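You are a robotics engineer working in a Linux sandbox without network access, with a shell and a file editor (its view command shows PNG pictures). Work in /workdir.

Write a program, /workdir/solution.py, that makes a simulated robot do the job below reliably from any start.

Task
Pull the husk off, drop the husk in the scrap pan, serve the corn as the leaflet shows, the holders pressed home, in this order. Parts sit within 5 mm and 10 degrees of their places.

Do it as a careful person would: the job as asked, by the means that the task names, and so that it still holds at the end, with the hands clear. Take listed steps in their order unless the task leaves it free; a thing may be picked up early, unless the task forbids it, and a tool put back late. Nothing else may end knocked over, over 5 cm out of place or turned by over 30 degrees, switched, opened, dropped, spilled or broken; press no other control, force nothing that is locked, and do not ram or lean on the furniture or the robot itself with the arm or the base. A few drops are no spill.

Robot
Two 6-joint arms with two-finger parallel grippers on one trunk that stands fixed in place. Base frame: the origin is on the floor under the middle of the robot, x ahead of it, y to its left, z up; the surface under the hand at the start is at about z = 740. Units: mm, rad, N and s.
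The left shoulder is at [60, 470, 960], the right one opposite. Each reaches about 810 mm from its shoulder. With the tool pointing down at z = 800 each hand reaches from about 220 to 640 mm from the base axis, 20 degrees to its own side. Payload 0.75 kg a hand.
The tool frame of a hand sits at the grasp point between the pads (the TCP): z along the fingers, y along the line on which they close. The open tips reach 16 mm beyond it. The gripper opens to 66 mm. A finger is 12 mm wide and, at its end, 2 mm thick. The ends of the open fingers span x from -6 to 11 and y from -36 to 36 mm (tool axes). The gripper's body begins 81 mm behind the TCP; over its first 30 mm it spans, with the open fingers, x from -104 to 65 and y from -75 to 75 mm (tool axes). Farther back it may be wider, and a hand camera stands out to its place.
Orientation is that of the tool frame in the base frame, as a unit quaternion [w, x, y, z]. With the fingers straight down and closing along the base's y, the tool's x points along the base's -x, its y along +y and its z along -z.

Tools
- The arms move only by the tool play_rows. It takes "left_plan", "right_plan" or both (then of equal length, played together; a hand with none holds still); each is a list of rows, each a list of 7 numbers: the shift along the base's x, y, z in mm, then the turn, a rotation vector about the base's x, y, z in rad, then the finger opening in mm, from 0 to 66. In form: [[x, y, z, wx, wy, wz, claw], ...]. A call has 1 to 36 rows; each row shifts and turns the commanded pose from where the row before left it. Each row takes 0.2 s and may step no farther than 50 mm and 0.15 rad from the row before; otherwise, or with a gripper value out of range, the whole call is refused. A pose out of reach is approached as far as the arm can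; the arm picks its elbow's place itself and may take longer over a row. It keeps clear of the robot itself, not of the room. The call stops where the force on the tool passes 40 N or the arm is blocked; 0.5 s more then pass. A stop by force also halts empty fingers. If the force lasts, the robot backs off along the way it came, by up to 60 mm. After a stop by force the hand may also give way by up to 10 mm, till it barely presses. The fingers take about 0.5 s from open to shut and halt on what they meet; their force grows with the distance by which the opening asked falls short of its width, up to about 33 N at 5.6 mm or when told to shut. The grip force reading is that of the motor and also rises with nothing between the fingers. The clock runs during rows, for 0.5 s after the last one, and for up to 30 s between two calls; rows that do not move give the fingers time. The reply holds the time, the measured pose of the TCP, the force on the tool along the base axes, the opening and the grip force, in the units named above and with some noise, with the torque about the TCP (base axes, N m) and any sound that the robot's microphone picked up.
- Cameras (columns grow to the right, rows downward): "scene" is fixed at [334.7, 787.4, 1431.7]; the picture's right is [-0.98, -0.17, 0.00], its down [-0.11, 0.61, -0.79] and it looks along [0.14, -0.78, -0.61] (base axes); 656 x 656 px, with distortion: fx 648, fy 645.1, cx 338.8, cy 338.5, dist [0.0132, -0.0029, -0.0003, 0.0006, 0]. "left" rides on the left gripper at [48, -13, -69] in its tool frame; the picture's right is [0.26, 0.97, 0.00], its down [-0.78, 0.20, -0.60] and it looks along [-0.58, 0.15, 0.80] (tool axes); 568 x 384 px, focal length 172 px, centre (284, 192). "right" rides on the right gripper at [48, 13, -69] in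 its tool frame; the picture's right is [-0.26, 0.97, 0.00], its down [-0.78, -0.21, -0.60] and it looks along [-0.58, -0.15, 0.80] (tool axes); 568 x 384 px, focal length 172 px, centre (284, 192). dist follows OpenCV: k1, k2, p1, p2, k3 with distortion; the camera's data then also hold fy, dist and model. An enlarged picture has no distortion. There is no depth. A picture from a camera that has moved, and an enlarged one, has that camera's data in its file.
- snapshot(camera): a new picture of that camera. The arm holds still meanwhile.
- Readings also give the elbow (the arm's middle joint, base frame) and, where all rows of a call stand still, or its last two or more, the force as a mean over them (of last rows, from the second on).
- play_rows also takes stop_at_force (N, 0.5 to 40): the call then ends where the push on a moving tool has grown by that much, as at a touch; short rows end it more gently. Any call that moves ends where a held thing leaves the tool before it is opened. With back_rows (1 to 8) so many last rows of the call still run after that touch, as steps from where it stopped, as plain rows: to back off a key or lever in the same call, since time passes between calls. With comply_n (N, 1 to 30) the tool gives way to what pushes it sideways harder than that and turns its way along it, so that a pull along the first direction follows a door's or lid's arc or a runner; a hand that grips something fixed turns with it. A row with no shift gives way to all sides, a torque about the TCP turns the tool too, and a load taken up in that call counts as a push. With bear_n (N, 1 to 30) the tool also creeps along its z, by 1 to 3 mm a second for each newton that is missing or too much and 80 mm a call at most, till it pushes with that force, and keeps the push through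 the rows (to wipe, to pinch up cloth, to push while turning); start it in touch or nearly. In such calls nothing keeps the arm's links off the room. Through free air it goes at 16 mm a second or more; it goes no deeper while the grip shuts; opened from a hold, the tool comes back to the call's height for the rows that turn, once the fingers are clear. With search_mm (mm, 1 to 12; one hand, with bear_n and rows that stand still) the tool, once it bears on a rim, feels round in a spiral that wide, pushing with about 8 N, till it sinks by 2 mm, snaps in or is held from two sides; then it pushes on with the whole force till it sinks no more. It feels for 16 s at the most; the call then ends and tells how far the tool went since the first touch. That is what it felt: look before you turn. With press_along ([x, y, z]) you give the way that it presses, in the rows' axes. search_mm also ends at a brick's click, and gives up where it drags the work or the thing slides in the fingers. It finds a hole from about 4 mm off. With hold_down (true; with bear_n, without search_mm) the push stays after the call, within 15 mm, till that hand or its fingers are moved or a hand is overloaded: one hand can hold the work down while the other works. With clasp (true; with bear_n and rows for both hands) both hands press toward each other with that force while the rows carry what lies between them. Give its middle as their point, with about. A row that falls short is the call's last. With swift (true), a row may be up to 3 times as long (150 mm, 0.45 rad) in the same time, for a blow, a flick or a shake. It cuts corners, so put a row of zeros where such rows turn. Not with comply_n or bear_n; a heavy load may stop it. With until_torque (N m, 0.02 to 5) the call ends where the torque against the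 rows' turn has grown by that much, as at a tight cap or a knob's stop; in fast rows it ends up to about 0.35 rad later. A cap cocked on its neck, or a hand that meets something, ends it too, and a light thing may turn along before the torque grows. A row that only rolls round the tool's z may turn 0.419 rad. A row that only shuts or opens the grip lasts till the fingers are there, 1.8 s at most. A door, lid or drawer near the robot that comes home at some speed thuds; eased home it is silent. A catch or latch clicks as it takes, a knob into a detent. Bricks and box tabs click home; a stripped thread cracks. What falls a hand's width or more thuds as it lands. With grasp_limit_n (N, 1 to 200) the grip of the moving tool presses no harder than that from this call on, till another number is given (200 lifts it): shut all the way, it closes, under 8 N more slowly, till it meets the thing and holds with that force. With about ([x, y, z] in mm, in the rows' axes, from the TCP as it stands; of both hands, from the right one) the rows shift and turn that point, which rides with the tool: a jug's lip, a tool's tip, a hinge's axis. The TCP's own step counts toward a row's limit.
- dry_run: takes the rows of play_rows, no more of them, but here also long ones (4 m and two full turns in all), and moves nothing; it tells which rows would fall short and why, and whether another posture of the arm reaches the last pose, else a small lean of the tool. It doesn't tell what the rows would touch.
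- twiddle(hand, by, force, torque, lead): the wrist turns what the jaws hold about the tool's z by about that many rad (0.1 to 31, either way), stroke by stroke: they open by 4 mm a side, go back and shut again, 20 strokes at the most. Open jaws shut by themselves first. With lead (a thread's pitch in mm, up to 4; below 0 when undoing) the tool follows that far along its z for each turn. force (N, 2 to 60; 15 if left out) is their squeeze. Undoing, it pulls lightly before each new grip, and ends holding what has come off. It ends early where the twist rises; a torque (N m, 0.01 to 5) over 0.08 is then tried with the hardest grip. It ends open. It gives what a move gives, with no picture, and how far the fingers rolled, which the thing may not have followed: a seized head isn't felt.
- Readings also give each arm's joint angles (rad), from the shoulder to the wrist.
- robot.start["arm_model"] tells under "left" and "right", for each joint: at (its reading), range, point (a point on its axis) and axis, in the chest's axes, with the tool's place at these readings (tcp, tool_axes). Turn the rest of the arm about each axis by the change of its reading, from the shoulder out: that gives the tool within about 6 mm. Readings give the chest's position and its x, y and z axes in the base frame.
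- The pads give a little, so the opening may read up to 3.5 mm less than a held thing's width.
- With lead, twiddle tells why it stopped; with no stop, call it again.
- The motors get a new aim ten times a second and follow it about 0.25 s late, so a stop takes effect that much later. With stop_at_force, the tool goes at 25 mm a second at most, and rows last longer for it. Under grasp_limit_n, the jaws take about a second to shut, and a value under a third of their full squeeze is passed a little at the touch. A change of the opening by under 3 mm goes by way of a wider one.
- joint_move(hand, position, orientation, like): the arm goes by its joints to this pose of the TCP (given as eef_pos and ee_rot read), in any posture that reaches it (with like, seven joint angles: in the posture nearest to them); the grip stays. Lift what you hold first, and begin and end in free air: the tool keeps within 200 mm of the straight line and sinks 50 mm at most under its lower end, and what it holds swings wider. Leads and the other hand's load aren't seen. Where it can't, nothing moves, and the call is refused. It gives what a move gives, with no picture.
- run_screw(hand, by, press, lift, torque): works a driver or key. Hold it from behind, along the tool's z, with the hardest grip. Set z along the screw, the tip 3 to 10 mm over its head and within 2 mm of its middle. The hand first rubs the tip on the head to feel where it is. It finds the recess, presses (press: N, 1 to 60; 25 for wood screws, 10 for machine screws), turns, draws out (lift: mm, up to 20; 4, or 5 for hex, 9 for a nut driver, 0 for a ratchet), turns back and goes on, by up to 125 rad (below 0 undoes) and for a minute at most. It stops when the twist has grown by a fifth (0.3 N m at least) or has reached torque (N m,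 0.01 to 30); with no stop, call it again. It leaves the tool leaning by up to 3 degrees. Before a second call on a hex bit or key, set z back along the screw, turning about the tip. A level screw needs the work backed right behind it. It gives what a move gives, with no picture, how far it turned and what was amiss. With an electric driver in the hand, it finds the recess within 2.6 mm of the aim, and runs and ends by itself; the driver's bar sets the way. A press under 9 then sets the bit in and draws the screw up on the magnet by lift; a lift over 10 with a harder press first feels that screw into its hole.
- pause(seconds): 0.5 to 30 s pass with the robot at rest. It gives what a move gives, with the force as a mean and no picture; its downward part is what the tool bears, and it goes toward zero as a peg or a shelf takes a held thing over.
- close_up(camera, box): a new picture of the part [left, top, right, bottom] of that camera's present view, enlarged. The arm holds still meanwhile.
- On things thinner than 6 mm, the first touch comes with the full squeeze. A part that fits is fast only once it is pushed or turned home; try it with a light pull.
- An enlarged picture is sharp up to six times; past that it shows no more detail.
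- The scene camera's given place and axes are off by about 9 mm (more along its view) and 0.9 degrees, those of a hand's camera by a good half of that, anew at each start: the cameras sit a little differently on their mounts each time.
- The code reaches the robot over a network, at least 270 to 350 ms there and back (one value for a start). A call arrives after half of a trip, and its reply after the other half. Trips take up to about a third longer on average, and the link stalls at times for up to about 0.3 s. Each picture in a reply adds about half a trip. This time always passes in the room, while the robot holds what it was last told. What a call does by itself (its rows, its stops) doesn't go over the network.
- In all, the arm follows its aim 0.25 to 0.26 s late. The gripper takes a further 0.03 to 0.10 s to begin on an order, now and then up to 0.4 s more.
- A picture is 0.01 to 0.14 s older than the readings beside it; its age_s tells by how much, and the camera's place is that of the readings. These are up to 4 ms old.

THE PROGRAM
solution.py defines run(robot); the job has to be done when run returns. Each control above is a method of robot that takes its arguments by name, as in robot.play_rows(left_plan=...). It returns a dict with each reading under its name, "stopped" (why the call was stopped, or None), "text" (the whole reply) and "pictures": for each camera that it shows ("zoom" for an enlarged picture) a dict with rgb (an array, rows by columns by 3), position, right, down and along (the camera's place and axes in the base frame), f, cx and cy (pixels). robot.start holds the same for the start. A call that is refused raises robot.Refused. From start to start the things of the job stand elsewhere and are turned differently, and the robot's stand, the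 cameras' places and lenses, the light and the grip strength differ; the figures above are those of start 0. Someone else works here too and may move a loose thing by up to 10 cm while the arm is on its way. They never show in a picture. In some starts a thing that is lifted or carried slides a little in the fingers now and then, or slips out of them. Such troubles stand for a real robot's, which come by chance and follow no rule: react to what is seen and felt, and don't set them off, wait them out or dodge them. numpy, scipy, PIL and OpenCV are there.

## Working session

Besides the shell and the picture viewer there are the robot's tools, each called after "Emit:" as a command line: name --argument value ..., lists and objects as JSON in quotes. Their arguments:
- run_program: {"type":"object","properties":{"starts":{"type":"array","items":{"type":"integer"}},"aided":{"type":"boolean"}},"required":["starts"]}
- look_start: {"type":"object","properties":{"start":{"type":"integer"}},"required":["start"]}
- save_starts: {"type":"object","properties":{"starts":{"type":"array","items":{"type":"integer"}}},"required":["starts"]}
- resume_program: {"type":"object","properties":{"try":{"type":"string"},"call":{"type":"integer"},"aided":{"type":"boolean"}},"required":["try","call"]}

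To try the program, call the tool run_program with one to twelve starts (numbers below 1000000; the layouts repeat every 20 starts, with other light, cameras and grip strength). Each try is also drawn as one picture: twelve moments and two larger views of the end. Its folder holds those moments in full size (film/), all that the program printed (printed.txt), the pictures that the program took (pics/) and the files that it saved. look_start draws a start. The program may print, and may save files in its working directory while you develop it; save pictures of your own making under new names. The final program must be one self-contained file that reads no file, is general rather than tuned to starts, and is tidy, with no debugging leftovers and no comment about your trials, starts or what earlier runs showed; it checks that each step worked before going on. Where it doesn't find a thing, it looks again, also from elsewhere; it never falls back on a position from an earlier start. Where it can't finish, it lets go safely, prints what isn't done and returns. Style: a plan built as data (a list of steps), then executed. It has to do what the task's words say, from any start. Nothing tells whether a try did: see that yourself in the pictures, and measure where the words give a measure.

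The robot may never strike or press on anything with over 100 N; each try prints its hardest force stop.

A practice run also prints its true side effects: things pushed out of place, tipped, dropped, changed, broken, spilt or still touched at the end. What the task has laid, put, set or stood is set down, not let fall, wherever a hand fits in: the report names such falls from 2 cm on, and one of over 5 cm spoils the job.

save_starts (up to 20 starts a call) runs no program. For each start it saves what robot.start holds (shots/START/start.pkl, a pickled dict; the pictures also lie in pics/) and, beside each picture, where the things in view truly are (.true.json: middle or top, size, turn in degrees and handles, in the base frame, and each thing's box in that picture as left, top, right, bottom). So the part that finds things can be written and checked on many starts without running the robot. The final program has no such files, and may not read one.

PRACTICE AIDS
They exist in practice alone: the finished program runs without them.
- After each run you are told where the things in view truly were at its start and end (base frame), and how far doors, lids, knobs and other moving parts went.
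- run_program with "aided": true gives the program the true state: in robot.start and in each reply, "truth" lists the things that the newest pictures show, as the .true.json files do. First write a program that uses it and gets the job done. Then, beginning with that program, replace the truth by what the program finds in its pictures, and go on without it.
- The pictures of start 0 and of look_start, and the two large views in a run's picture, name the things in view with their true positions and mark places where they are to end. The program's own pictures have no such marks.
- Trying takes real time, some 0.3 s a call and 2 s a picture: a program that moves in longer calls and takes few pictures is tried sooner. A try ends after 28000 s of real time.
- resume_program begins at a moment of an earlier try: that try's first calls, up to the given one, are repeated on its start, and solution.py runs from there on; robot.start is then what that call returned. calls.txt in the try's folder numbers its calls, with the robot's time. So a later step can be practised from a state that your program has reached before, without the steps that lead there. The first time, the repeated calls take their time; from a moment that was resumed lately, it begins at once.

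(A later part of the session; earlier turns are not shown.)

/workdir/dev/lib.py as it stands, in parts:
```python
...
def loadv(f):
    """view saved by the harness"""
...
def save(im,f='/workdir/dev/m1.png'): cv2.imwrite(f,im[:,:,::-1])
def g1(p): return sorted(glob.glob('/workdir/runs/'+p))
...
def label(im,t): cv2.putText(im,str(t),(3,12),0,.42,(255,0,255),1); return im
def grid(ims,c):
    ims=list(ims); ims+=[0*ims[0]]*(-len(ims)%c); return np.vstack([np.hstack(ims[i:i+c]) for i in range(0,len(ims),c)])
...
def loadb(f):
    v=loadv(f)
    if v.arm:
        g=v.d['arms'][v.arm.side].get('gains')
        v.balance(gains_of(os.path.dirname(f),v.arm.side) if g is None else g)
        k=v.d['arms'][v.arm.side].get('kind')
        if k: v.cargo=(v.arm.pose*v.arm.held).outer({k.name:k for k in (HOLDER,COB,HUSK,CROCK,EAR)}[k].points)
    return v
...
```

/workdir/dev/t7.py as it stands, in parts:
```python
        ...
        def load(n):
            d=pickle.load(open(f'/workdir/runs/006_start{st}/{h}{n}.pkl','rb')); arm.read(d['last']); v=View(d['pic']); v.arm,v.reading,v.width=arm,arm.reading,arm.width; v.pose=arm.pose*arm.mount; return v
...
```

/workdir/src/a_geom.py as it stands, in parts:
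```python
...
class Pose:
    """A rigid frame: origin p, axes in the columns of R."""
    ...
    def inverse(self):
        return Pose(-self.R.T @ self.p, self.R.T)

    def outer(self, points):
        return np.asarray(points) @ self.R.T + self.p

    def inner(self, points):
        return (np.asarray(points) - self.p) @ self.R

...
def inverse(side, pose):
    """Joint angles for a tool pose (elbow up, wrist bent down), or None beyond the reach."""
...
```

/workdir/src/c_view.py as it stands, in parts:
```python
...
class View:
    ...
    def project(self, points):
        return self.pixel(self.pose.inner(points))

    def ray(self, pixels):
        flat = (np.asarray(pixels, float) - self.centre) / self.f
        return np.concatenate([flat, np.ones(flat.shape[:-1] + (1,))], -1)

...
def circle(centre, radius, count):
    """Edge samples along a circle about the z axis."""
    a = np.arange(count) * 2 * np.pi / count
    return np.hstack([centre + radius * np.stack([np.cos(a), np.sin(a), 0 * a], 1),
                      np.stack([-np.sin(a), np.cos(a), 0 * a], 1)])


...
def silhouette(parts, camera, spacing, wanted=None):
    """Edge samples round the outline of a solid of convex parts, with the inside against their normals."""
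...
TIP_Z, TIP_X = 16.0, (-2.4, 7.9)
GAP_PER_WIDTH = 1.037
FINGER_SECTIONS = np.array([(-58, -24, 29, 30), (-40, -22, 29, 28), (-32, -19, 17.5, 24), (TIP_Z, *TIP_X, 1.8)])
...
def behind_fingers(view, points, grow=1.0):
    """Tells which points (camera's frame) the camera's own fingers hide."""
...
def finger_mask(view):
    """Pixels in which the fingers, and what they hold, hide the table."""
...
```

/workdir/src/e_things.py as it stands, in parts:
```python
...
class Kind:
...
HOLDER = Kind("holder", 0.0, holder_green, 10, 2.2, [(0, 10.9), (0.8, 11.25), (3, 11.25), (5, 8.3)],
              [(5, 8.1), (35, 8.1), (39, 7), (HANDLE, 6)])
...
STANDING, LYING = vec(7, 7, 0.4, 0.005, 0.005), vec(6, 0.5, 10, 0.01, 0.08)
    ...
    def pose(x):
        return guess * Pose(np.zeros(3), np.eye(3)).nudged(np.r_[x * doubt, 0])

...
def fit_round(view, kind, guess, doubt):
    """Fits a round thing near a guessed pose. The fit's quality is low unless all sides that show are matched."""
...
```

View /workdir/dev/m1.png

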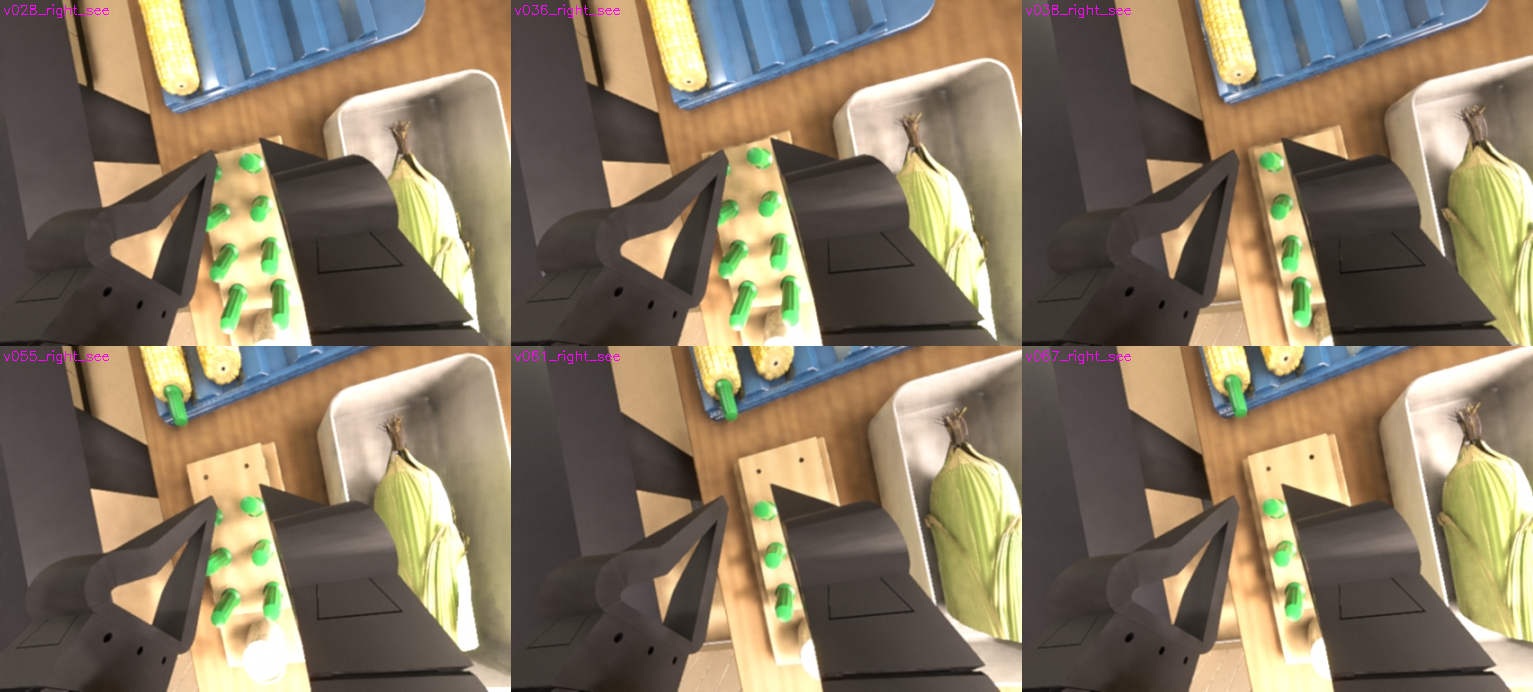

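```bash
cd /workdir; cat src/c_view.py; cat dev/lib.py
```

```text
# ---------------------------------------------------------------- pictures

class View:
    """A picture with its camera. The camera's frame has x to the right, y down and z along the view."""

    def __init__(self, picture):
        self.rgb = np.ascontiguousarray(picture["rgb"])
        self.f, self.centre = picture["f"], vec(picture["cx"], picture["cy"])
        self.height, self.breadth = self.rgb.shape[:2]
        if "dist" in picture:
            lens = np.array([[self.f, 0, self.centre[0] - 0.5], [0, picture["fy"], self.centre[1] - 0.5], [0, 0, 1]])
            ideal = lens.copy()
            ideal[1, 1] = self.f
            self.rgb = cv2.undistort(self.rgb, lens, np.array(picture["dist"], float), None, ideal)
        u, _, v = np.linalg.svd(np.stack([picture["right"], picture["down"], picture["along"]], 1))
        self.pose = Pose(picture["position"], u @ v)
        self.image = cv2.GaussianBlur(np.sqrt(self.rgb.astype(np.float32) / 255), (0, 0), 0.7)
        self.arm = self.cargo = None

    def balance(self, gains):
        """Takes out the colour cast; glare stays white."""
        glare = np.clip((self.image.min(-1, keepdims=True) - 0.85) / 0.12, 0, 1)
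        self.image = (self.image * (gains + glare * (1 - gains))).astype(np.float32)

    def coarser(self, times):
        """The same view with pixels so many times as wide."""
        view = copy.copy(self)
        view.image = cv2.resize(self.image, None, fx=1 / times, fy=1 / times, interpolation=cv2.INTER_AREA)
        view.f, view.centre, (view.height, view.breadth) = self.f / times, self.centre / times, view.image.shape[:2]
        return view

    def pixel(self, points):
        """Where points given in the camera's frame are seen."""
        return self.centre + self.f * points[..., :2] / np.maximum(points[..., 2:], 1e-3)

    def project(self, points):
        return self.pixel(self.pose.inner(points))

    def ray(self, pixels):
        flat = (np.asarray(pixels, float) - self.centre) / self.f
        return np.concatenate([flat, np.ones(flat.shape[:-1] + (1,))], -1)

    def on_plane(self, pixels, z):
        """The points at height z that are seen in these pixels."""
        d = self.ray(pixels) @ self.pose.R.T
        return self.pose.p + d * (z - self.pose.p[2]) / np.minimum(d[..., 2:], -1e-3)

    def shows(self, pixels, margin=2):
        return np.all((pixels > margin) & (pixels < vec(self.breadth, self.height) - margin), -1)

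    def sample(self, image, pixels):
        at = (np.clip(pixels, -1e4, 1e4) - 0.5).astype(np.float32).reshape(len(pixels), -1, 2)
        values = cv2.remap(image, at[..., 0], at[..., 1], cv2.INTER_LINEAR, borderMode=cv2.BORDER_REPLICATE)
        return values.reshape(pixels.shape[:-1] + image.shape[2:])


def segment(a, b, count):
    """Edge samples (point, tangent) along a straight edge."""
    a, b = vec(*a), vec(*b)
    t = (np.arange(count)[:, None] + 0.5) / count
    return np.hstack([a + (b - a) * t, np.tile(unit(b - a), (count, 1))])


def circle(centre, radius, count):
    """Edge samples along a circle about the z axis."""
    a = np.arange(count) * 2 * np.pi / count
    return np.hstack([centre + radius * np.stack([np.cos(a), np.sin(a), 0 * a], 1),
                      np.stack([-np.sin(a), np.cos(a), 0 * a], 1)])


def turned_part(*profile):
    """Corner points of a convex round part, from (z, radius) pairs."""
    return np.vstack([circle(vec(0, 0, z), radius, 32)[:, :3] for z, radius in profile])


def filled_in(profile):
    """The profile with a (z, radius) pair at least every 10 mm."""
    z, radius = np.array(sorted(profile)).T
    return [(at, np.interp(at, z, radius)) for at in np.union1d(z, np.arange(z[0], z[-1], 10))]


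def silhouette(parts, camera, spacing, wanted=None):
    """Edge samples round the outline of a solid of convex parts, with the inside against their normals."""
    def flat(points):
        points = camera.inner(points)
        return points[:, :2] / np.maximum(points[:, 2:], 1.0)

    rings = [part[cv2.convexHull(flat(part).astype(np.float32), returnPoints=False)[::-1, 0]] for part in parts]
    edges = []
    for ring in rings[:wanted]:
        steps = np.roll(ring, -1, 0) - ring
        way = np.r_[0, np.cumsum(np.linalg.norm(steps, axis=1))]
        at = np.arange(spacing / 2, way[-1], spacing)
        k = np.searchsorted(way, at) - 1
        points = ring[k] + unit(steps[k]) * (at - way[k])[:, None]
        free = np.ones(len(points), bool)
        for other in (flat(r) for r in rings if r is not ring):
            normals = unit(np.roll(other, -1, 0) - other)[:, ::-1] * [-1, 1]
            free &= (flat(points) @ normals.T - (other * normals).sum(1)).max(1) > 0.002
        edges.append(np.hstack([points, unit(steps[k])])[free])
    return np.vstack(edges)


def find_edges(view, edges, reach, response):
    """Looks across each edge sample (camera's frame) for the best edge within reach (pixels).

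    Returns its pixel, the normal and its strength."""
    at = view.pixel(edges[:, :3])
    along = unit(view.pixel(edges[:, :3] + 0.5 * edges[:, 3:]) - at)
    normal = along[:, ::-1] * [-1, 1]
    span = int(np.ceil(np.max(reach))) + 2
    steps = np.arange(-span, span + 1)
    across = at[:, None] + normal[:, None] * steps[:, None]
    profile = sum(view.sample(view.image, across + along[:, None] * t) for t in (-1.5, 0, 1.5)) / 3
    strength = response(profile) * view.shows(across[:, 1:-1])
    steps, reach = steps[1:-1], reach[:, None]
    peak = np.zeros(strength.shape, bool)
    peak[:, 1:-1] = (strength[:, 1:-1] >= strength[:, :-2]) & (strength[:, 1:-1] > strength[:, 2:])
    score = np.sqrt(np.maximum(strength, 0)) * peak * np.exp(-1.4 * (steps / reach) ** 2) * (np.abs(steps) <= reach)
    row, top = np.arange(len(edges)), np.clip(score.argmax(1), 1, len(steps) - 2)
    a, b, c = (strength[row, top + k] for k in (-1, 0, 1))
    shift = steps[top] + np.clip(0.5 * (a - c) / np.minimum(a - 2 * b + c, -1e-9), -0.5, 0.5)
    return at + normal * shift[:, None], normal, b * (score[row, top] > 0)


def colour_step(colour):
    """A response to edges that have this colour on their inner side."""
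    def response(profile):
        c = colour(profile)
        return c[:, :-2] - c[:, 2:]
    return response


def gauss_newton(residuals, x):
    r = residuals(x)
    J = np.stack([(residuals(x + 1e-4 * e) - r) / 1e-4 for e in np.eye(len(x))], 1)
    return x - np.linalg.lstsq(J, r, rcond=None)[0]


class EdgeFit:
    """Fits a thing to the edges in a picture.

    camera(x) is the camera's pose in the thing's frame; each x is a priori 0 give or take 1. Each feature is a
    pair: edges(camera) gives the samples that can be seen, and response rates the edges found across them.
    reaches are the search widths in mm, round by round. score counts the samples found, share is their part."""

    def __init__(self, view, camera, x, features, reaches, faint=0.015, noise=1.0):
        self.x = np.array(x, float)
        for mm in reaches:
            eye, found = camera(self.x), []
            for edges, response in features:
                samples = edges(eye)
                seen = np.hstack([eye.inner(samples[:, :3]), samples[:, 3:] @ eye.R])
                use = (seen[:, 2] > 15) & view.shows(view.pixel(seen[:, :3]), 3)
                if use.any():
                    reach = np.clip(mm * view.f / seen[use, 2], 2, 60)
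                    found.append((samples[use, :3], reach, *find_edges(view, seen[use], reach, response)))
            if sum(len(f[0]) for f in found) < 6:
                self.share = self.score = 0.0
                return
            self.points, reach, self.at, self.normal, strength = map(np.concatenate, zip(*found))
            trust = np.clip((strength - faint) / (3.3 * faint), 0, 1)
            for _ in range(3):
                weight = np.sqrt(trust) / (1 + (self.misses(view, camera(self.x)) / (0.3 * reach)) ** 2) / noise
                self.x = gauss_newton(lambda x: np.r_[weight * self.misses(view, camera(x)), x], self.x)
            miss = np.abs(self.misses(view, camera(self.x))) / reach
            self.good = (trust > 0.3) & (miss < 0.5)
            self.score = (trust * np.exp(-4 * miss ** 2)).sum()
            self.share = self.score / len(miss)

    def misses(self, view, eye):
        return ((view.pixel(eye.inner(self.points)) - self.at) * self.normal).sum(1)


def best(fits):
    return max(fits, key=lambda fit: fit.score, default=None)


# ---------------------------------------------------------------- the fingers in their own camera

TIP_Z, TIP_X = 16.0, (-2.4, 7.9)
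GAP_PER_WIDTH = 1.037
FINGER_SECTIONS = np.array([(-58, -24, 29, 30), (-40, -22, 29, 28), (-32, -19, 17.5, 24), (TIP_Z, *TIP_X, 1.8)])


def finger_edges(width):
    edges = []
    for s in (-1, 1):
        y = s * width / 2 * GAP_PER_WIDTH
        back, front = vec(TIP_X[0], y, TIP_Z), vec(TIP_X[1], y + s * 1.74, TIP_Z)
        edges += [segment(back, (TIP_X[1], y, TIP_Z), 8),
                  segment(front, front + 22 * vec(0.199, s * 0.444, -1), 14),
                  segment(back, back + 22 * vec(-0.346, s * 0.094, -1), 14)]
    return np.vstack(edges)


def behind_fingers(view, points, grow=1.0):
    """Tells which points (camera's frame) the camera's own fingers hide."""
    eye, points = view.arm.mount.p, view.arm.mount.outer(points)
    z = np.r_[np.arange(-57, TIP_Z, 1.5), TIP_Z + grow]
    t = (z - eye[2]) / np.maximum(points[:, 2:] - eye[2], 1e-3)
    x, y = (eye[k] + t * (points[:, k, None] - eye[k]) for k in (0, 1))
    back, front, thick = (np.interp(z, FINGER_SECTIONS[:, 0], FINGER_SECTIONS[:, k]) for k in (1, 2, 3))
    y = np.abs(y) - view.width / 2 * GAP_PER_WIDTH
    return np.any((t > 0) & (t < 1.03) & (x > back - grow) & (x < front + grow) & (y > -grow) & (y < thick + grow), 1)


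def unhidden(view, edges):
    """Wraps edges(camera) so that it leaves out what the fingers hide."""
    def visible(eye):
        samples = edges(eye)
        return samples[~behind_fingers(view, eye.inner(samples[:, :3]))]
    return visible


def finger_mask(view):
    """Pixels in which the fingers, and what they hold, hide the table."""
    rows, columns = np.indices((view.height // 4, view.breadth // 4))
    rays = view.ray(4 * np.stack([columns, rows], -1).reshape(-1, 2) + 2)
    hidden = behind_fingers(view, 500 * rays).reshape(rows.shape).astype(np.uint8)
    hidden = cv2.resize(hidden, (view.breadth, view.height), interpolation=cv2.INTER_NEAREST)
    if view.cargo is not None:
        cv2.fillConvexPoly(hidden, cv2.convexHull(np.clip(view.project(view.cargo), -5000, 5000).astype(np.int32)), 1)
    return hidden > 0


def calibrate_mount(view):
    """Finds where the camera sits from its picture of the open fingers before the server."""
    given, edges = view.arm.mount, finger_edges(view.width)
    spread = vec(8, 8, 10, 0.004, 0.004, 0.008)
    blue = cv2.GaussianBlur(view.image[..., 2], (0, 0), 2.5)
    slope = np.hypot(cv2.Sobel(blue, -1, 1, 0), cv2.Sobel(blue, -1, 0, 1)) * (cv2.erode(blue, np.ones((11, 11))) < 0.6)
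    grid = np.stack(np.meshgrid(*[np.arange(-n, n + 1, 1.5) for n in (18, 15, 27)]), -1).reshape(-1, 3)
    pixels = view.pixel(given.inner(edges[None, :, :3] - grid[:, None]))
    scores = np.sqrt(view.sample(slope, pixels) * view.shows(pixels)).mean(1)

    def response(profile):
        b = profile[..., 2]
        return np.abs(b[:, 2:] - b[:, :-2]) * (np.minimum(b[:, 2:], b[:, :-2]) < 0.65)

    fit = best(EdgeFit(view, lambda x: given.nudged(x * spread), np.r_[grid[i], 0, 0, 0] / spread,
                       [(lambda eye: edges, response)], (3, 1.5, 0.7, 0.5), 0.03) for i in np.argsort(-scores)[:4])
    return given.nudged(fit.x * spread) if fit.score > 0.6 * len(edges) else None
import pickle,glob,time,json,sys
exec(''.join(open(f).read() for f in sorted(glob.glob('/workdir/src/[a-y]_*.py'))))
def log(*a):
    if VERB: print(*a)
VERB=True
np.set_printoptions(precision=2,suppress=True,linewidth=200)
def start(st): return pickle.load(open(f'/workdir/shots/{st}/start.pkl','rb'))
def things(st): return json.load(open(f'/workdir/shots/{st}/pics/000_scene.true.json'))['things']
class FakeArm: pass
def loadv(f):
    """view saved by the harness"""
    f=f.replace('.png','').replace('.pkl',''); d=pickle.load(open(f+'.pkl','rb')); R=d['R']
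    v=View(dict(rgb=cv2.imread(f+'.png')[:,:,::-1],f=d['f'],cx=d['centre'][0],cy=d['centre'][1],position=d['p'],right=R[:,0],down=R[:,1],along=R[:,2]))
    v.arms={}
    for side,a in d['arms'].items():
        arm=Arm.__new__(Arm); arm.side=side; arm.reading=a['reading']; arm.offset=a['offset']; arm.mount=Pose(a['mp'],a['mR']); arm.width=a['width']; arm.thing=None; arm.held=a.get('held') and Pose(*a['held']); v.arms[side]=arm
    if d['side']: v.arm=v.arms[d['side']]; v.reading=v.arm.reading; v.width=v.arm.width
    v.truth=d['truth']; v.server=d['server'] and Pose(*d['server']); v.name=f; v.d=d
    return v
def rectify(v,P,ur,vr,s):
    u=np.arange(ur[0],ur[1],1/s); w=np.arange(vr[1],vr[0],-1/s); U,V=np.meshgrid(u,w)
    im=v.sample(v.rgb,v.project(P.outer(np.stack([U,V,0*U],-1)))).copy()
    for a in range(int(np.ceil(ur[0]/10)*10),int(ur[1]),10):
        x=int((a-ur[0])*s); cv2.line(im,(x,0),(x,8),(255,0,0),1)
        if a%20==0: cv2.putText(im,str(a),(x-10,20),0,.35,(255,0,0),1)
    for a in range(int(np.ceil(vr[0]/10)*10),int(vr[1]),10):
        y=int((vr[1]-a)*s); cv2.line(im,(0,y),(8,y),(255,0,0),1); cv2.putText(im,str(a),(10,y+4),0,.35,(255,0,0),1)
    return im
def save(im,f='/workdir/dev/m1.png'): cv2.imwrite(f,im[:,:,::-1])
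def g1(p): return sorted(glob.glob('/workdir/runs/'+p))
def draw(v,fit,im=None,s=1):
    im=cv2.resize(v.rgb,None,fx=s,fy=s,interpolation=cv2.INTER_CUBIC) if im is None else im
    if fit is not None and fit.score>0:
        for p,g in zip(fit.at,fit.good): cv2.circle(im,(int(p[0]*s),int(p[1]*s)),1,(255,0,255) if g else (255,0,0),-1)
    return im
def label(im,t): cv2.putText(im,str(t),(3,12),0,.42,(255,0,255),1); return im
def grid(ims,c):
    ims=list(ims); ims+=[0*ims[0]]*(-len(ims)%c); return np.vstack([np.hstack(ims[i:i+c]) for i in range(0,len(ims),c)])
import os
def gains_of(run,side):
    f=f'{run}/gains_{side}.npy'
    if not os.path.exists(f):
        vs=[loadv(g) for g in sorted(glob.glob(run+f'/v*_{side}_calibrate.png'))]
        if not vs: return np.ones(3)
        gs=[]
        for v in vs:
            fit=seek_server(v)
            if fit: gs.append(white_balance([v],fit.server))
        np.save(f,np.median(gs,0))
    return np.load(f)
def loadb(f):
    v=loadv(f)
    if v.arm:
        g=v.d['arms'][v.arm.side].get('gains')
        v.balance(gains_of(os.path.dirname(f),v.arm.side) if g is None else g)
        k=v.d['arms'][v.arm.side].get('kind')
        if k: v.cargo=(v.arm.pose*v.arm.held).outer({k.name:k for k in (HOLDER,COB,HUSK,CROCK,EAR)}[k].points)
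    return v
_src=open('/workdir/dev/dbg.py').read(); KINDS={k.name:k for k in (HOLDER,COB,HUSK,CROCK,EAR)}
exec(_src[_src.index('def thaw'):_src.index('def mark')])
def state(run,call=None):
    fs=sorted(glob.glob(f'/workdir/runs/{run}/state*.pkl'),key=lambda f:int(f.split('state')[-1][:-4]))
    top,memo,i,_=pickle.load(open(fs[-1] if call is None else f'/workdir/runs/{run}/state{call}.pkl','rb')); scene,L,R=thaw(top,memo,{})
    rig=Rig.__new__(Rig); rig.left,rig.right,rig.arms=L,R,(L,R); return rig,scene
```

```bash
cd /workdir/dev; cat > t100.py <<'E'
from lib import *
ims=[]
for n in (28,32,36,38,55,59,61,67,73):
    v=loadb(g1(f'038_start137/v{n:03d}*png')[0])
    hs=[Pose(p,R) for k,p,R,pl in v.d['things'] if k=='holder' and not pl]
    h=min(hs,key=lambda h:np.linalg.norm((h.p-v.arm.pose.p)[:2]))
    fit=fit_round(v,HOLDER,h,STANDING)
    eye=h.inverse()*v.pose
    e=silhouette(HOLDER.parts,eye,max(0.5,1.5*np.linalg.norm(eye.p)/v.f))
    hid=behind_fingers(v,eye.inner(e[:,:3]))
    print(n,h.p,round(fit.quality,2),round(fit.score,1),len(e),hid.sum(),v.width,v.arm.mount.p,v.d['arms']['right']['gains'], eye.p)
    s=6; im=cv2.resize(v.rgb,None,fx=s,fy=s,interpolation=cv2.INTER_CUBIC)
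    m=cv2.resize(finger_mask(v).astype(np.uint8),None,fx=s,fy=s,interpolation=cv2.INTER_NEAREST)
    cs,_=cv2.findContours(m,cv2.RETR_LIST,cv2.CHAIN_APPROX_SIMPLE); cv2.drawContours(im,cs,-1,(0,255,255),1)
    for p,hh in zip(v.project(h.outer(e[:,:3])),hid): cv2.circle(im,(int(p[0]*s),int(p[1]*s)),2,(255,0,0) if hh else (0,0,255),-1)
    c=(v.project(h.p)*s).astype(int); ims.append(label(im[c[1]-200:c[1]+200,c[0]-220:c[0]+220].copy(),n))
save(grid(ims,3))
E
python3 t100.py; grep -m5 -i "mount" /workdir/runs/038_start137/log.txt; sed -n 1,25p /workdir/runs/038_start137/log.txt | cut -c1-200
```

```text
28 [ 387.24 -186.64  776.  ] 0.0 0.0 49 49 31.7 [ 49.23  24.72 -79.04] [0.97 1.   1.01] [ 23.7  -13.68 171.41]
32 [ 386.34 -187.03  775.97] 0.0 0.0 56 47 31.7 [ 49.23  24.72 -79.04] [0.97 1.   1.01] [ 24.17 -18.33 171.5 ]
36 [ 386.51 -187.31  775.97] 0.53 16.1 57 37 31.7 [ 49.23  24.72 -79.04] [0.97 1.   1.01] [ 26.72 -18.42 168.37]
38 [ 337.95 -185.38  776.  ] 0.33 10.0 56 43 31.7 [ 49.23  24.72 -79.04] [0.97 1.   1.01] [ 26.25 -17.53 172.85]
55 [ 386.81 -232.54  776.  ] 0.0 0.0 51 51 31.7 [ 49.23  24.72 -79.04] [0.97 1.   1.01] [ 23.06 -15.85 168.83]
59 [ 386.08 -233.87  776.  ] 0.35 10.8 56 44 31.7 [ 49.23  24.72 -79.04] [0.97 1.   1.01] [ 27.2  -16.46 170.91]
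61 [ 335.84 -228.52  776.  ] 0.0 0.0 55 50 31.7 [ 49.23  24.72 -79.04] [0.97 1.   1.01] [ 24.9 -17.4 174.7]
67 [ 336.94 -231.15  775.9 ] 0.0 0.0 50 48 31.7 [ 49.23  24.72 -79.04] [0.97 1.   1.01] [ 24.57 -16.3  172.24]
73 [ 336.94 -231.1   775.9 ] 0.0 0.0 56 42 31.7 [ 49.23  24.72 -79.04] [0.97 1.   1.01] [ 27.27 -14.94 172.67]
[0s #0] ===== measure the arms against the server
[76s #30] calibration 0.45 0.53 8
[76s #30] ===== find the pan and the holders
[78s #32] holders [(0.5), (0.35), (0.49), (0.39), (0.44), (0.32), (0.27), (0.14)] [ 528.2 -286.2  740. ]
[80s #34] holders [(0.46), (0.48), (0.41), (0.48), (0.52), (0.43), (0.43), (0.37)] [ 528.2 -286.2  740. ]
[80s #34] ===== find the cobs
[83s #36] ear [(0.68)]
[83s #36] cob [(0.93), (0.8), (0.7), (0.48), (0.28), (0.17)]
[83s #36] ===== pull the husk off
[88s #38] see ear v016 [(0.82)] [ 1.9 -1.  -0. ]
[101s #46] shut left ear 51.7 [3.  1.3 1.6]
[105s #48] see ear v017 [(0.83)] [-0.5 -0.4  1.6]
[111s #51] shut right ear 44.2 [0.2 1.4 0.2]
[115s #52] TEXT heard: pop
[115s #52] drawn 135.97962073354586
[120s #55] ===== drop the husk in the scrap pan
[124s #57] pan v018 [0.  4.5 0. ] 0.0
[132s #60] see husk v019 [(0.81)] [-2.5  2.7 -0.5]
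[139s #64] shut right husk 51.7 [-1.5  1.6 -1.1]
[146s #68] pan again [4.5 0.  0. ]
[157s #74] pan v021 [0. 0. 0.] 0.16
[157s #74] ===== make room round the server
[157s #74] slide [0. 0. 0.] [ 0. 40.  0.] 5626 0
[164s #76] server v022 0.85 195 [-0.4 -1.1  0.5  0.  -0.   0.1]
[179s #85] drag [ 2.6 23.4  0. ] [  6.8 -12.1  -5.1]
```

View /workdir/dev/m1.png

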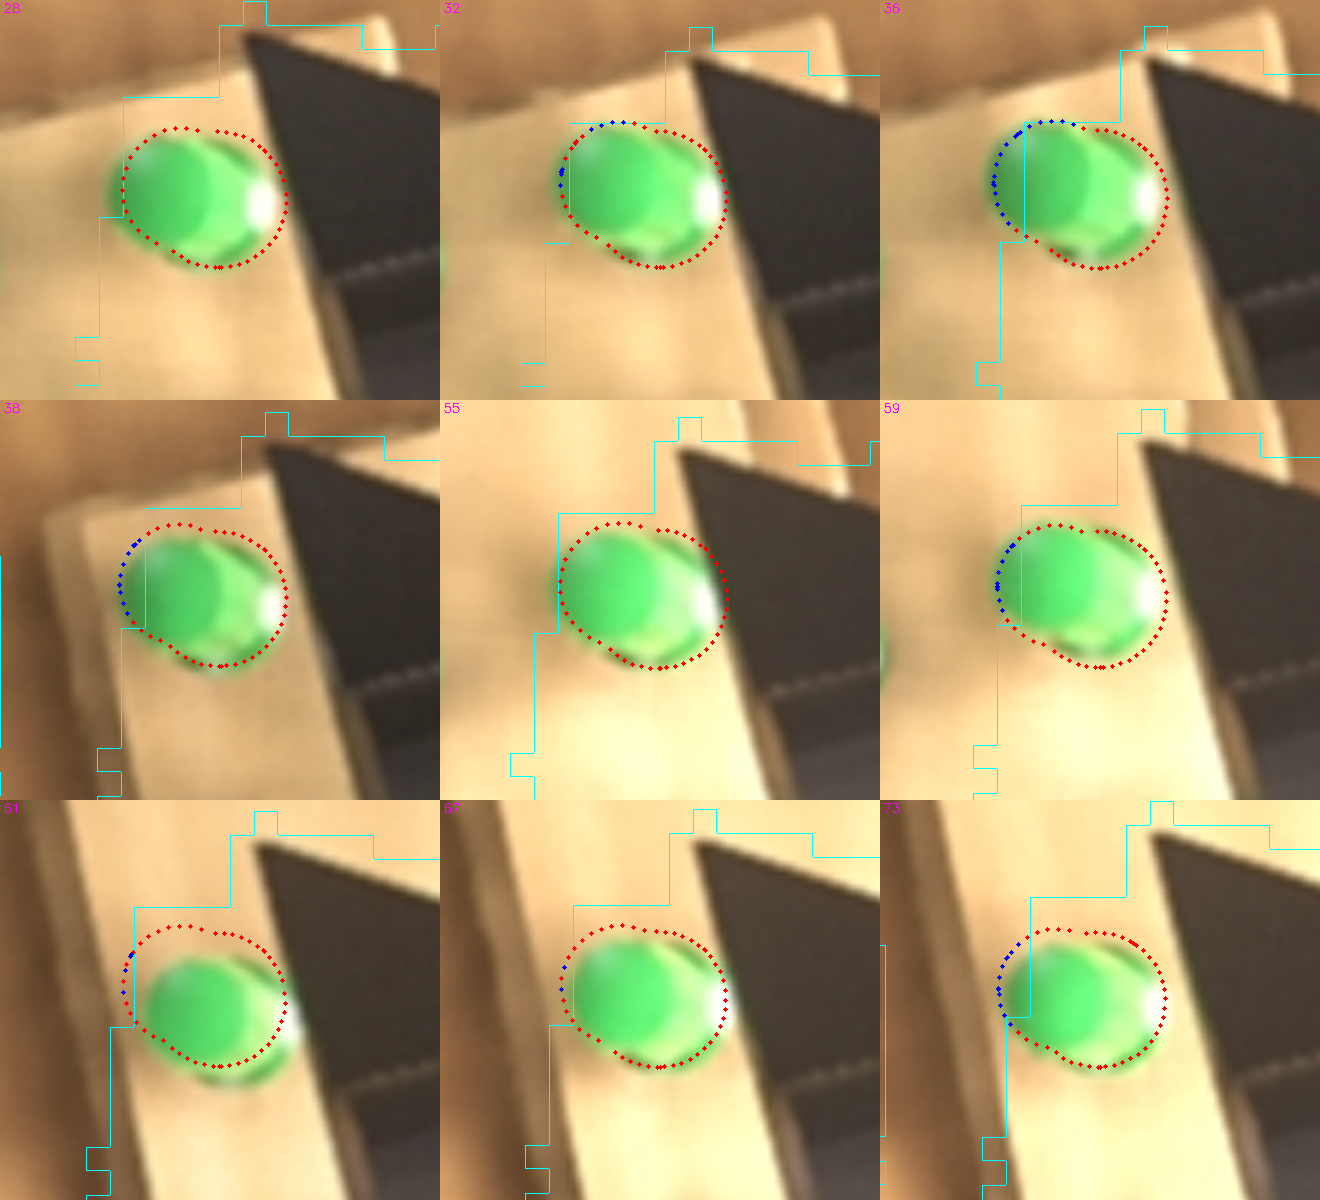

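```bash
cd /workdir/dev; cat > t101.py <<'E'
from lib import *
import lib
rows=[]
for r in g1('03[0-9]_start*')+g1('02[0-9]_start*'):
    for side in ('left','right'):
        fs=sorted(glob.glob(r+f'/v*_{side}_see.pkl'))
        for f in fs:
            d=pickle.load(open(f,'rb'))
            if 28<d['arms'][side]['width']<34:
                rows.append((abs(d['arms'][side]['mp'][1]),f,d['arms'][side]['mp'])); break
rows.sort(key=lambda r:-r[0]); seen=set(); rows=[r for r in rows if not (round(r[0],1) in seen or seen.add(round(r[0],1)))]
print([round(r[0],1) for r in rows])
def new(view, points, grow=1.0):
    eye, points = view.arm.mount.p, view.arm.mount.outer(points)
    z = np.r_[np.arange(-57, TIP_Z, 1.5), TIP_Z + grow]
    t = (z - eye[2]) / np.maximum(points[:, 2:] - eye[2], 1e-3)
    x, y = (eye[k] + t * (points[:, k, None] - eye[k]) for k in (0, 1))
    back, front, thick = (np.interp(z, FINGER_SECTIONS[:, 0], FINGER_SECTIONS[:, k]) for k in (1, 2, 3))
    y = np.abs(y) - view.width / 2 * GAP_PER_WIDTH
    front = np.minimum(front, TIP_X[1] + 0.2 * (TIP_Z - z) + K*np.maximum(y-Y0,0))
    return np.any((t > 0) & (t < 1.03) & (x > back - grow) & (x < front + grow) & (y > -grow) & (y < thick + grow), 1)
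K,Y0=float(sys.argv[1]),float(sys.argv[2])
ims=[]
for _,f,mp in rows[:4]+[rows[len(rows)//2],rows[-1]]:
    v=loadv(f); s=2
    im=cv2.resize(v.rgb,None,fx=s,fy=s,interpolation=cv2.INTER_CUBIC); im=(255*(im/255)**0.6).astype(np.uint8)
    R,C=np.indices((v.height,v.breadth)); rays=v.ray(np.stack([C,R],-1).reshape(-1,2)+.5)
    for fn,col in ((behind_fingers,(0,255,255)),(new,(255,0,0))):
        m=cv2.resize(fn(v,500*rays).reshape(R.shape).astype(np.uint8),None,fx=s,fy=s,interpolation=cv2.INTER_NEAREST)
        cs,_=cv2.findContours(m,cv2.RETR_LIST,cv2.CHAIN_APPROX_SIMPLE); cv2.drawContours(im,cs,-1,col,1)
    ims.append(label(im[220:700,300:860].copy(),str(mp)))
save(grid(ims,3))
E
python3 t101.py 1.0 2
```

```text
[np.float64(24.7), np.float64(21.5), np.float64(20.6), np.float64(20.1), np.float64(19.8), np.float64(19.1), np.float64(18.8), np.float64(18.5), np.float64(18.4), np.float64(18.2), np.float64(17.9), np.float64(17.6), np.float64(17.5), np.float64(17.3), np.float64(17.2), np.float64(17.1), np.float64(16.9), np.float64(16.5), np.float64(16.4), np.float64(16.2), np.float64(16.0), np.float64(15.9), np.float64(15.7), np.float64(15.5), np.float64(15.4), np.float64(15.3), np.float64(15.2), np.float64(15.0), np.float64(14.8), np.float64(14.7), np.float64(14.5), np.float64(14.4), np.float64(14.3), np.float64(14.2), np.float64(14.0), np.float64(13.9), np.float64(13.7), np.float64(13.5), np.float64(13.4), np.float64(13.3), np.float64(13.2), np.float64(13.1), np.float64(13.0), np.float64(12.8), np.float64(12.6), np.float64(12.5), np.float64(12.4), np.float64(12.3), np.float64(12.2), np.float64(12.1), np.float64(11.9), np.float64(11.7), np.float64(11.5), np.float64(11.4), np.float64(11.3), np.float64(11.2), np.float64(11.1), np.float64(10.7), np.float64(10.6), np.float64(10.5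), np.float64(10.4), np.float64(10.3), np.float64(10.0), np.float64(9.9), np.float64(9.7), np.float64(9.6), np.float64(9.5), np.float64(9.4), np.float64(9.3), np.float64(9.2), np.float64(9.0), np.float64(8.9), np.float64(8.1), np.float64(7.9), np.float64(7.1), np.float64(6.1), np.float64(5.9)]
```

View /workdir/dev/m1.png

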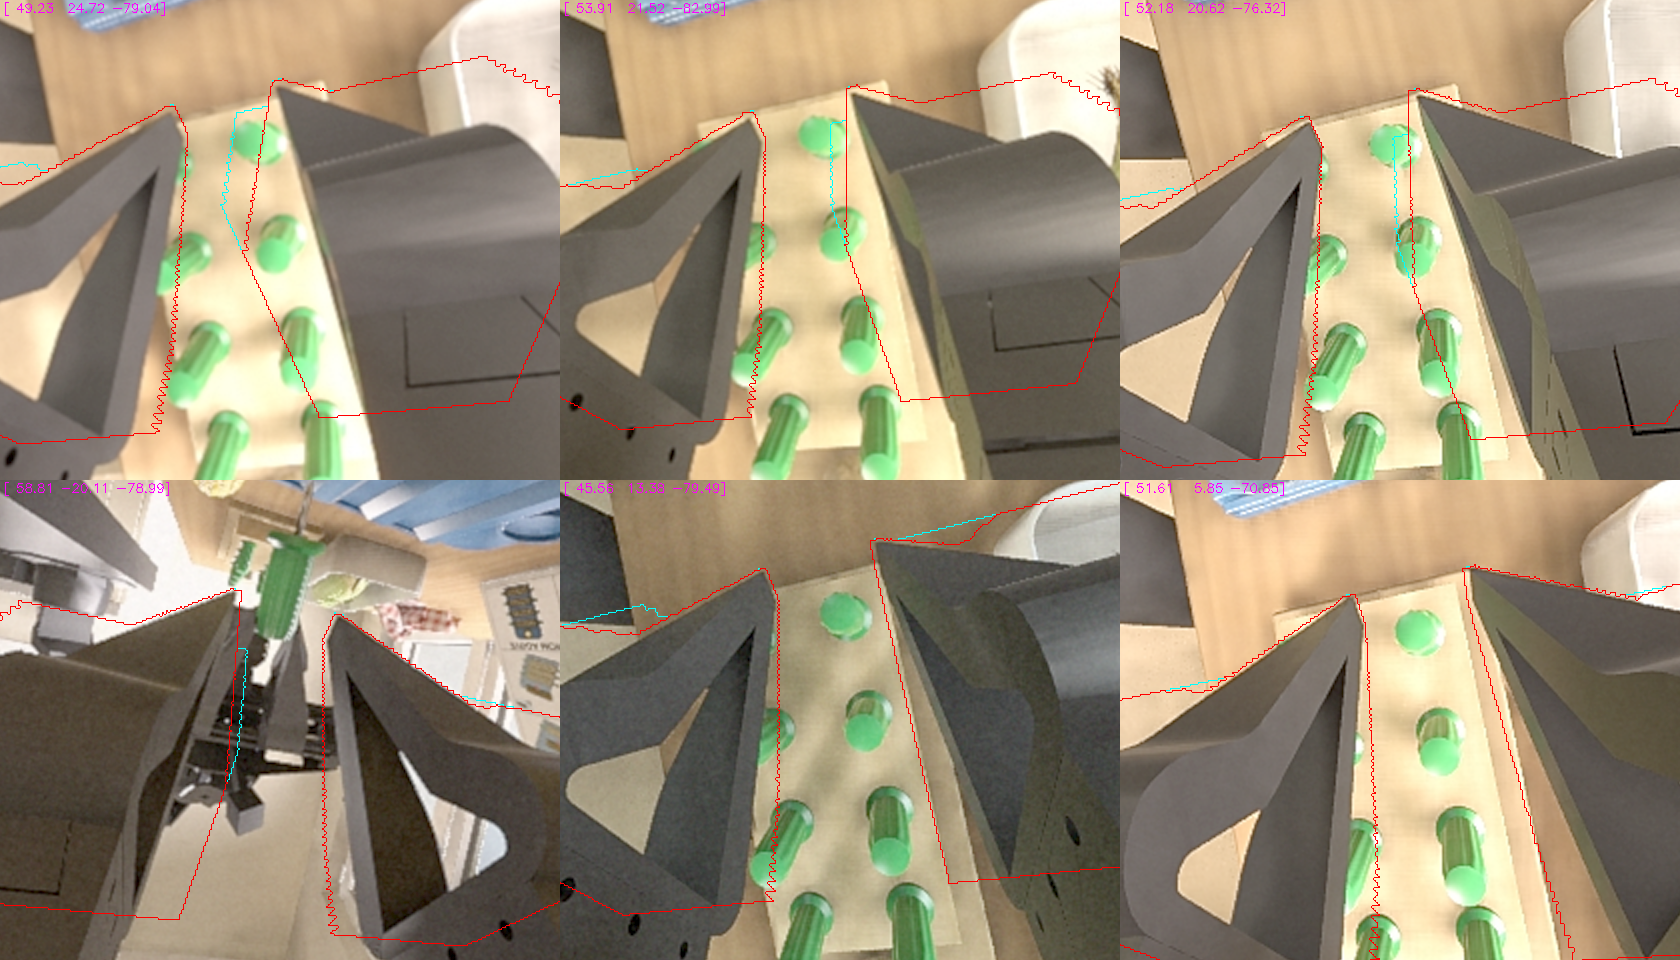

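```bash
cd /workdir/dev; sed -i 's|    front = np.minimum(front, TIP_X.*|    inner = K * (TIP_Z - z)|; s|(y > -grow) \& (y < thick|(y > inner - grow) \& (y < thick|' t101.py; python3 t101.py 0.09 2 >/dev/null
```

```text
(no output)
```

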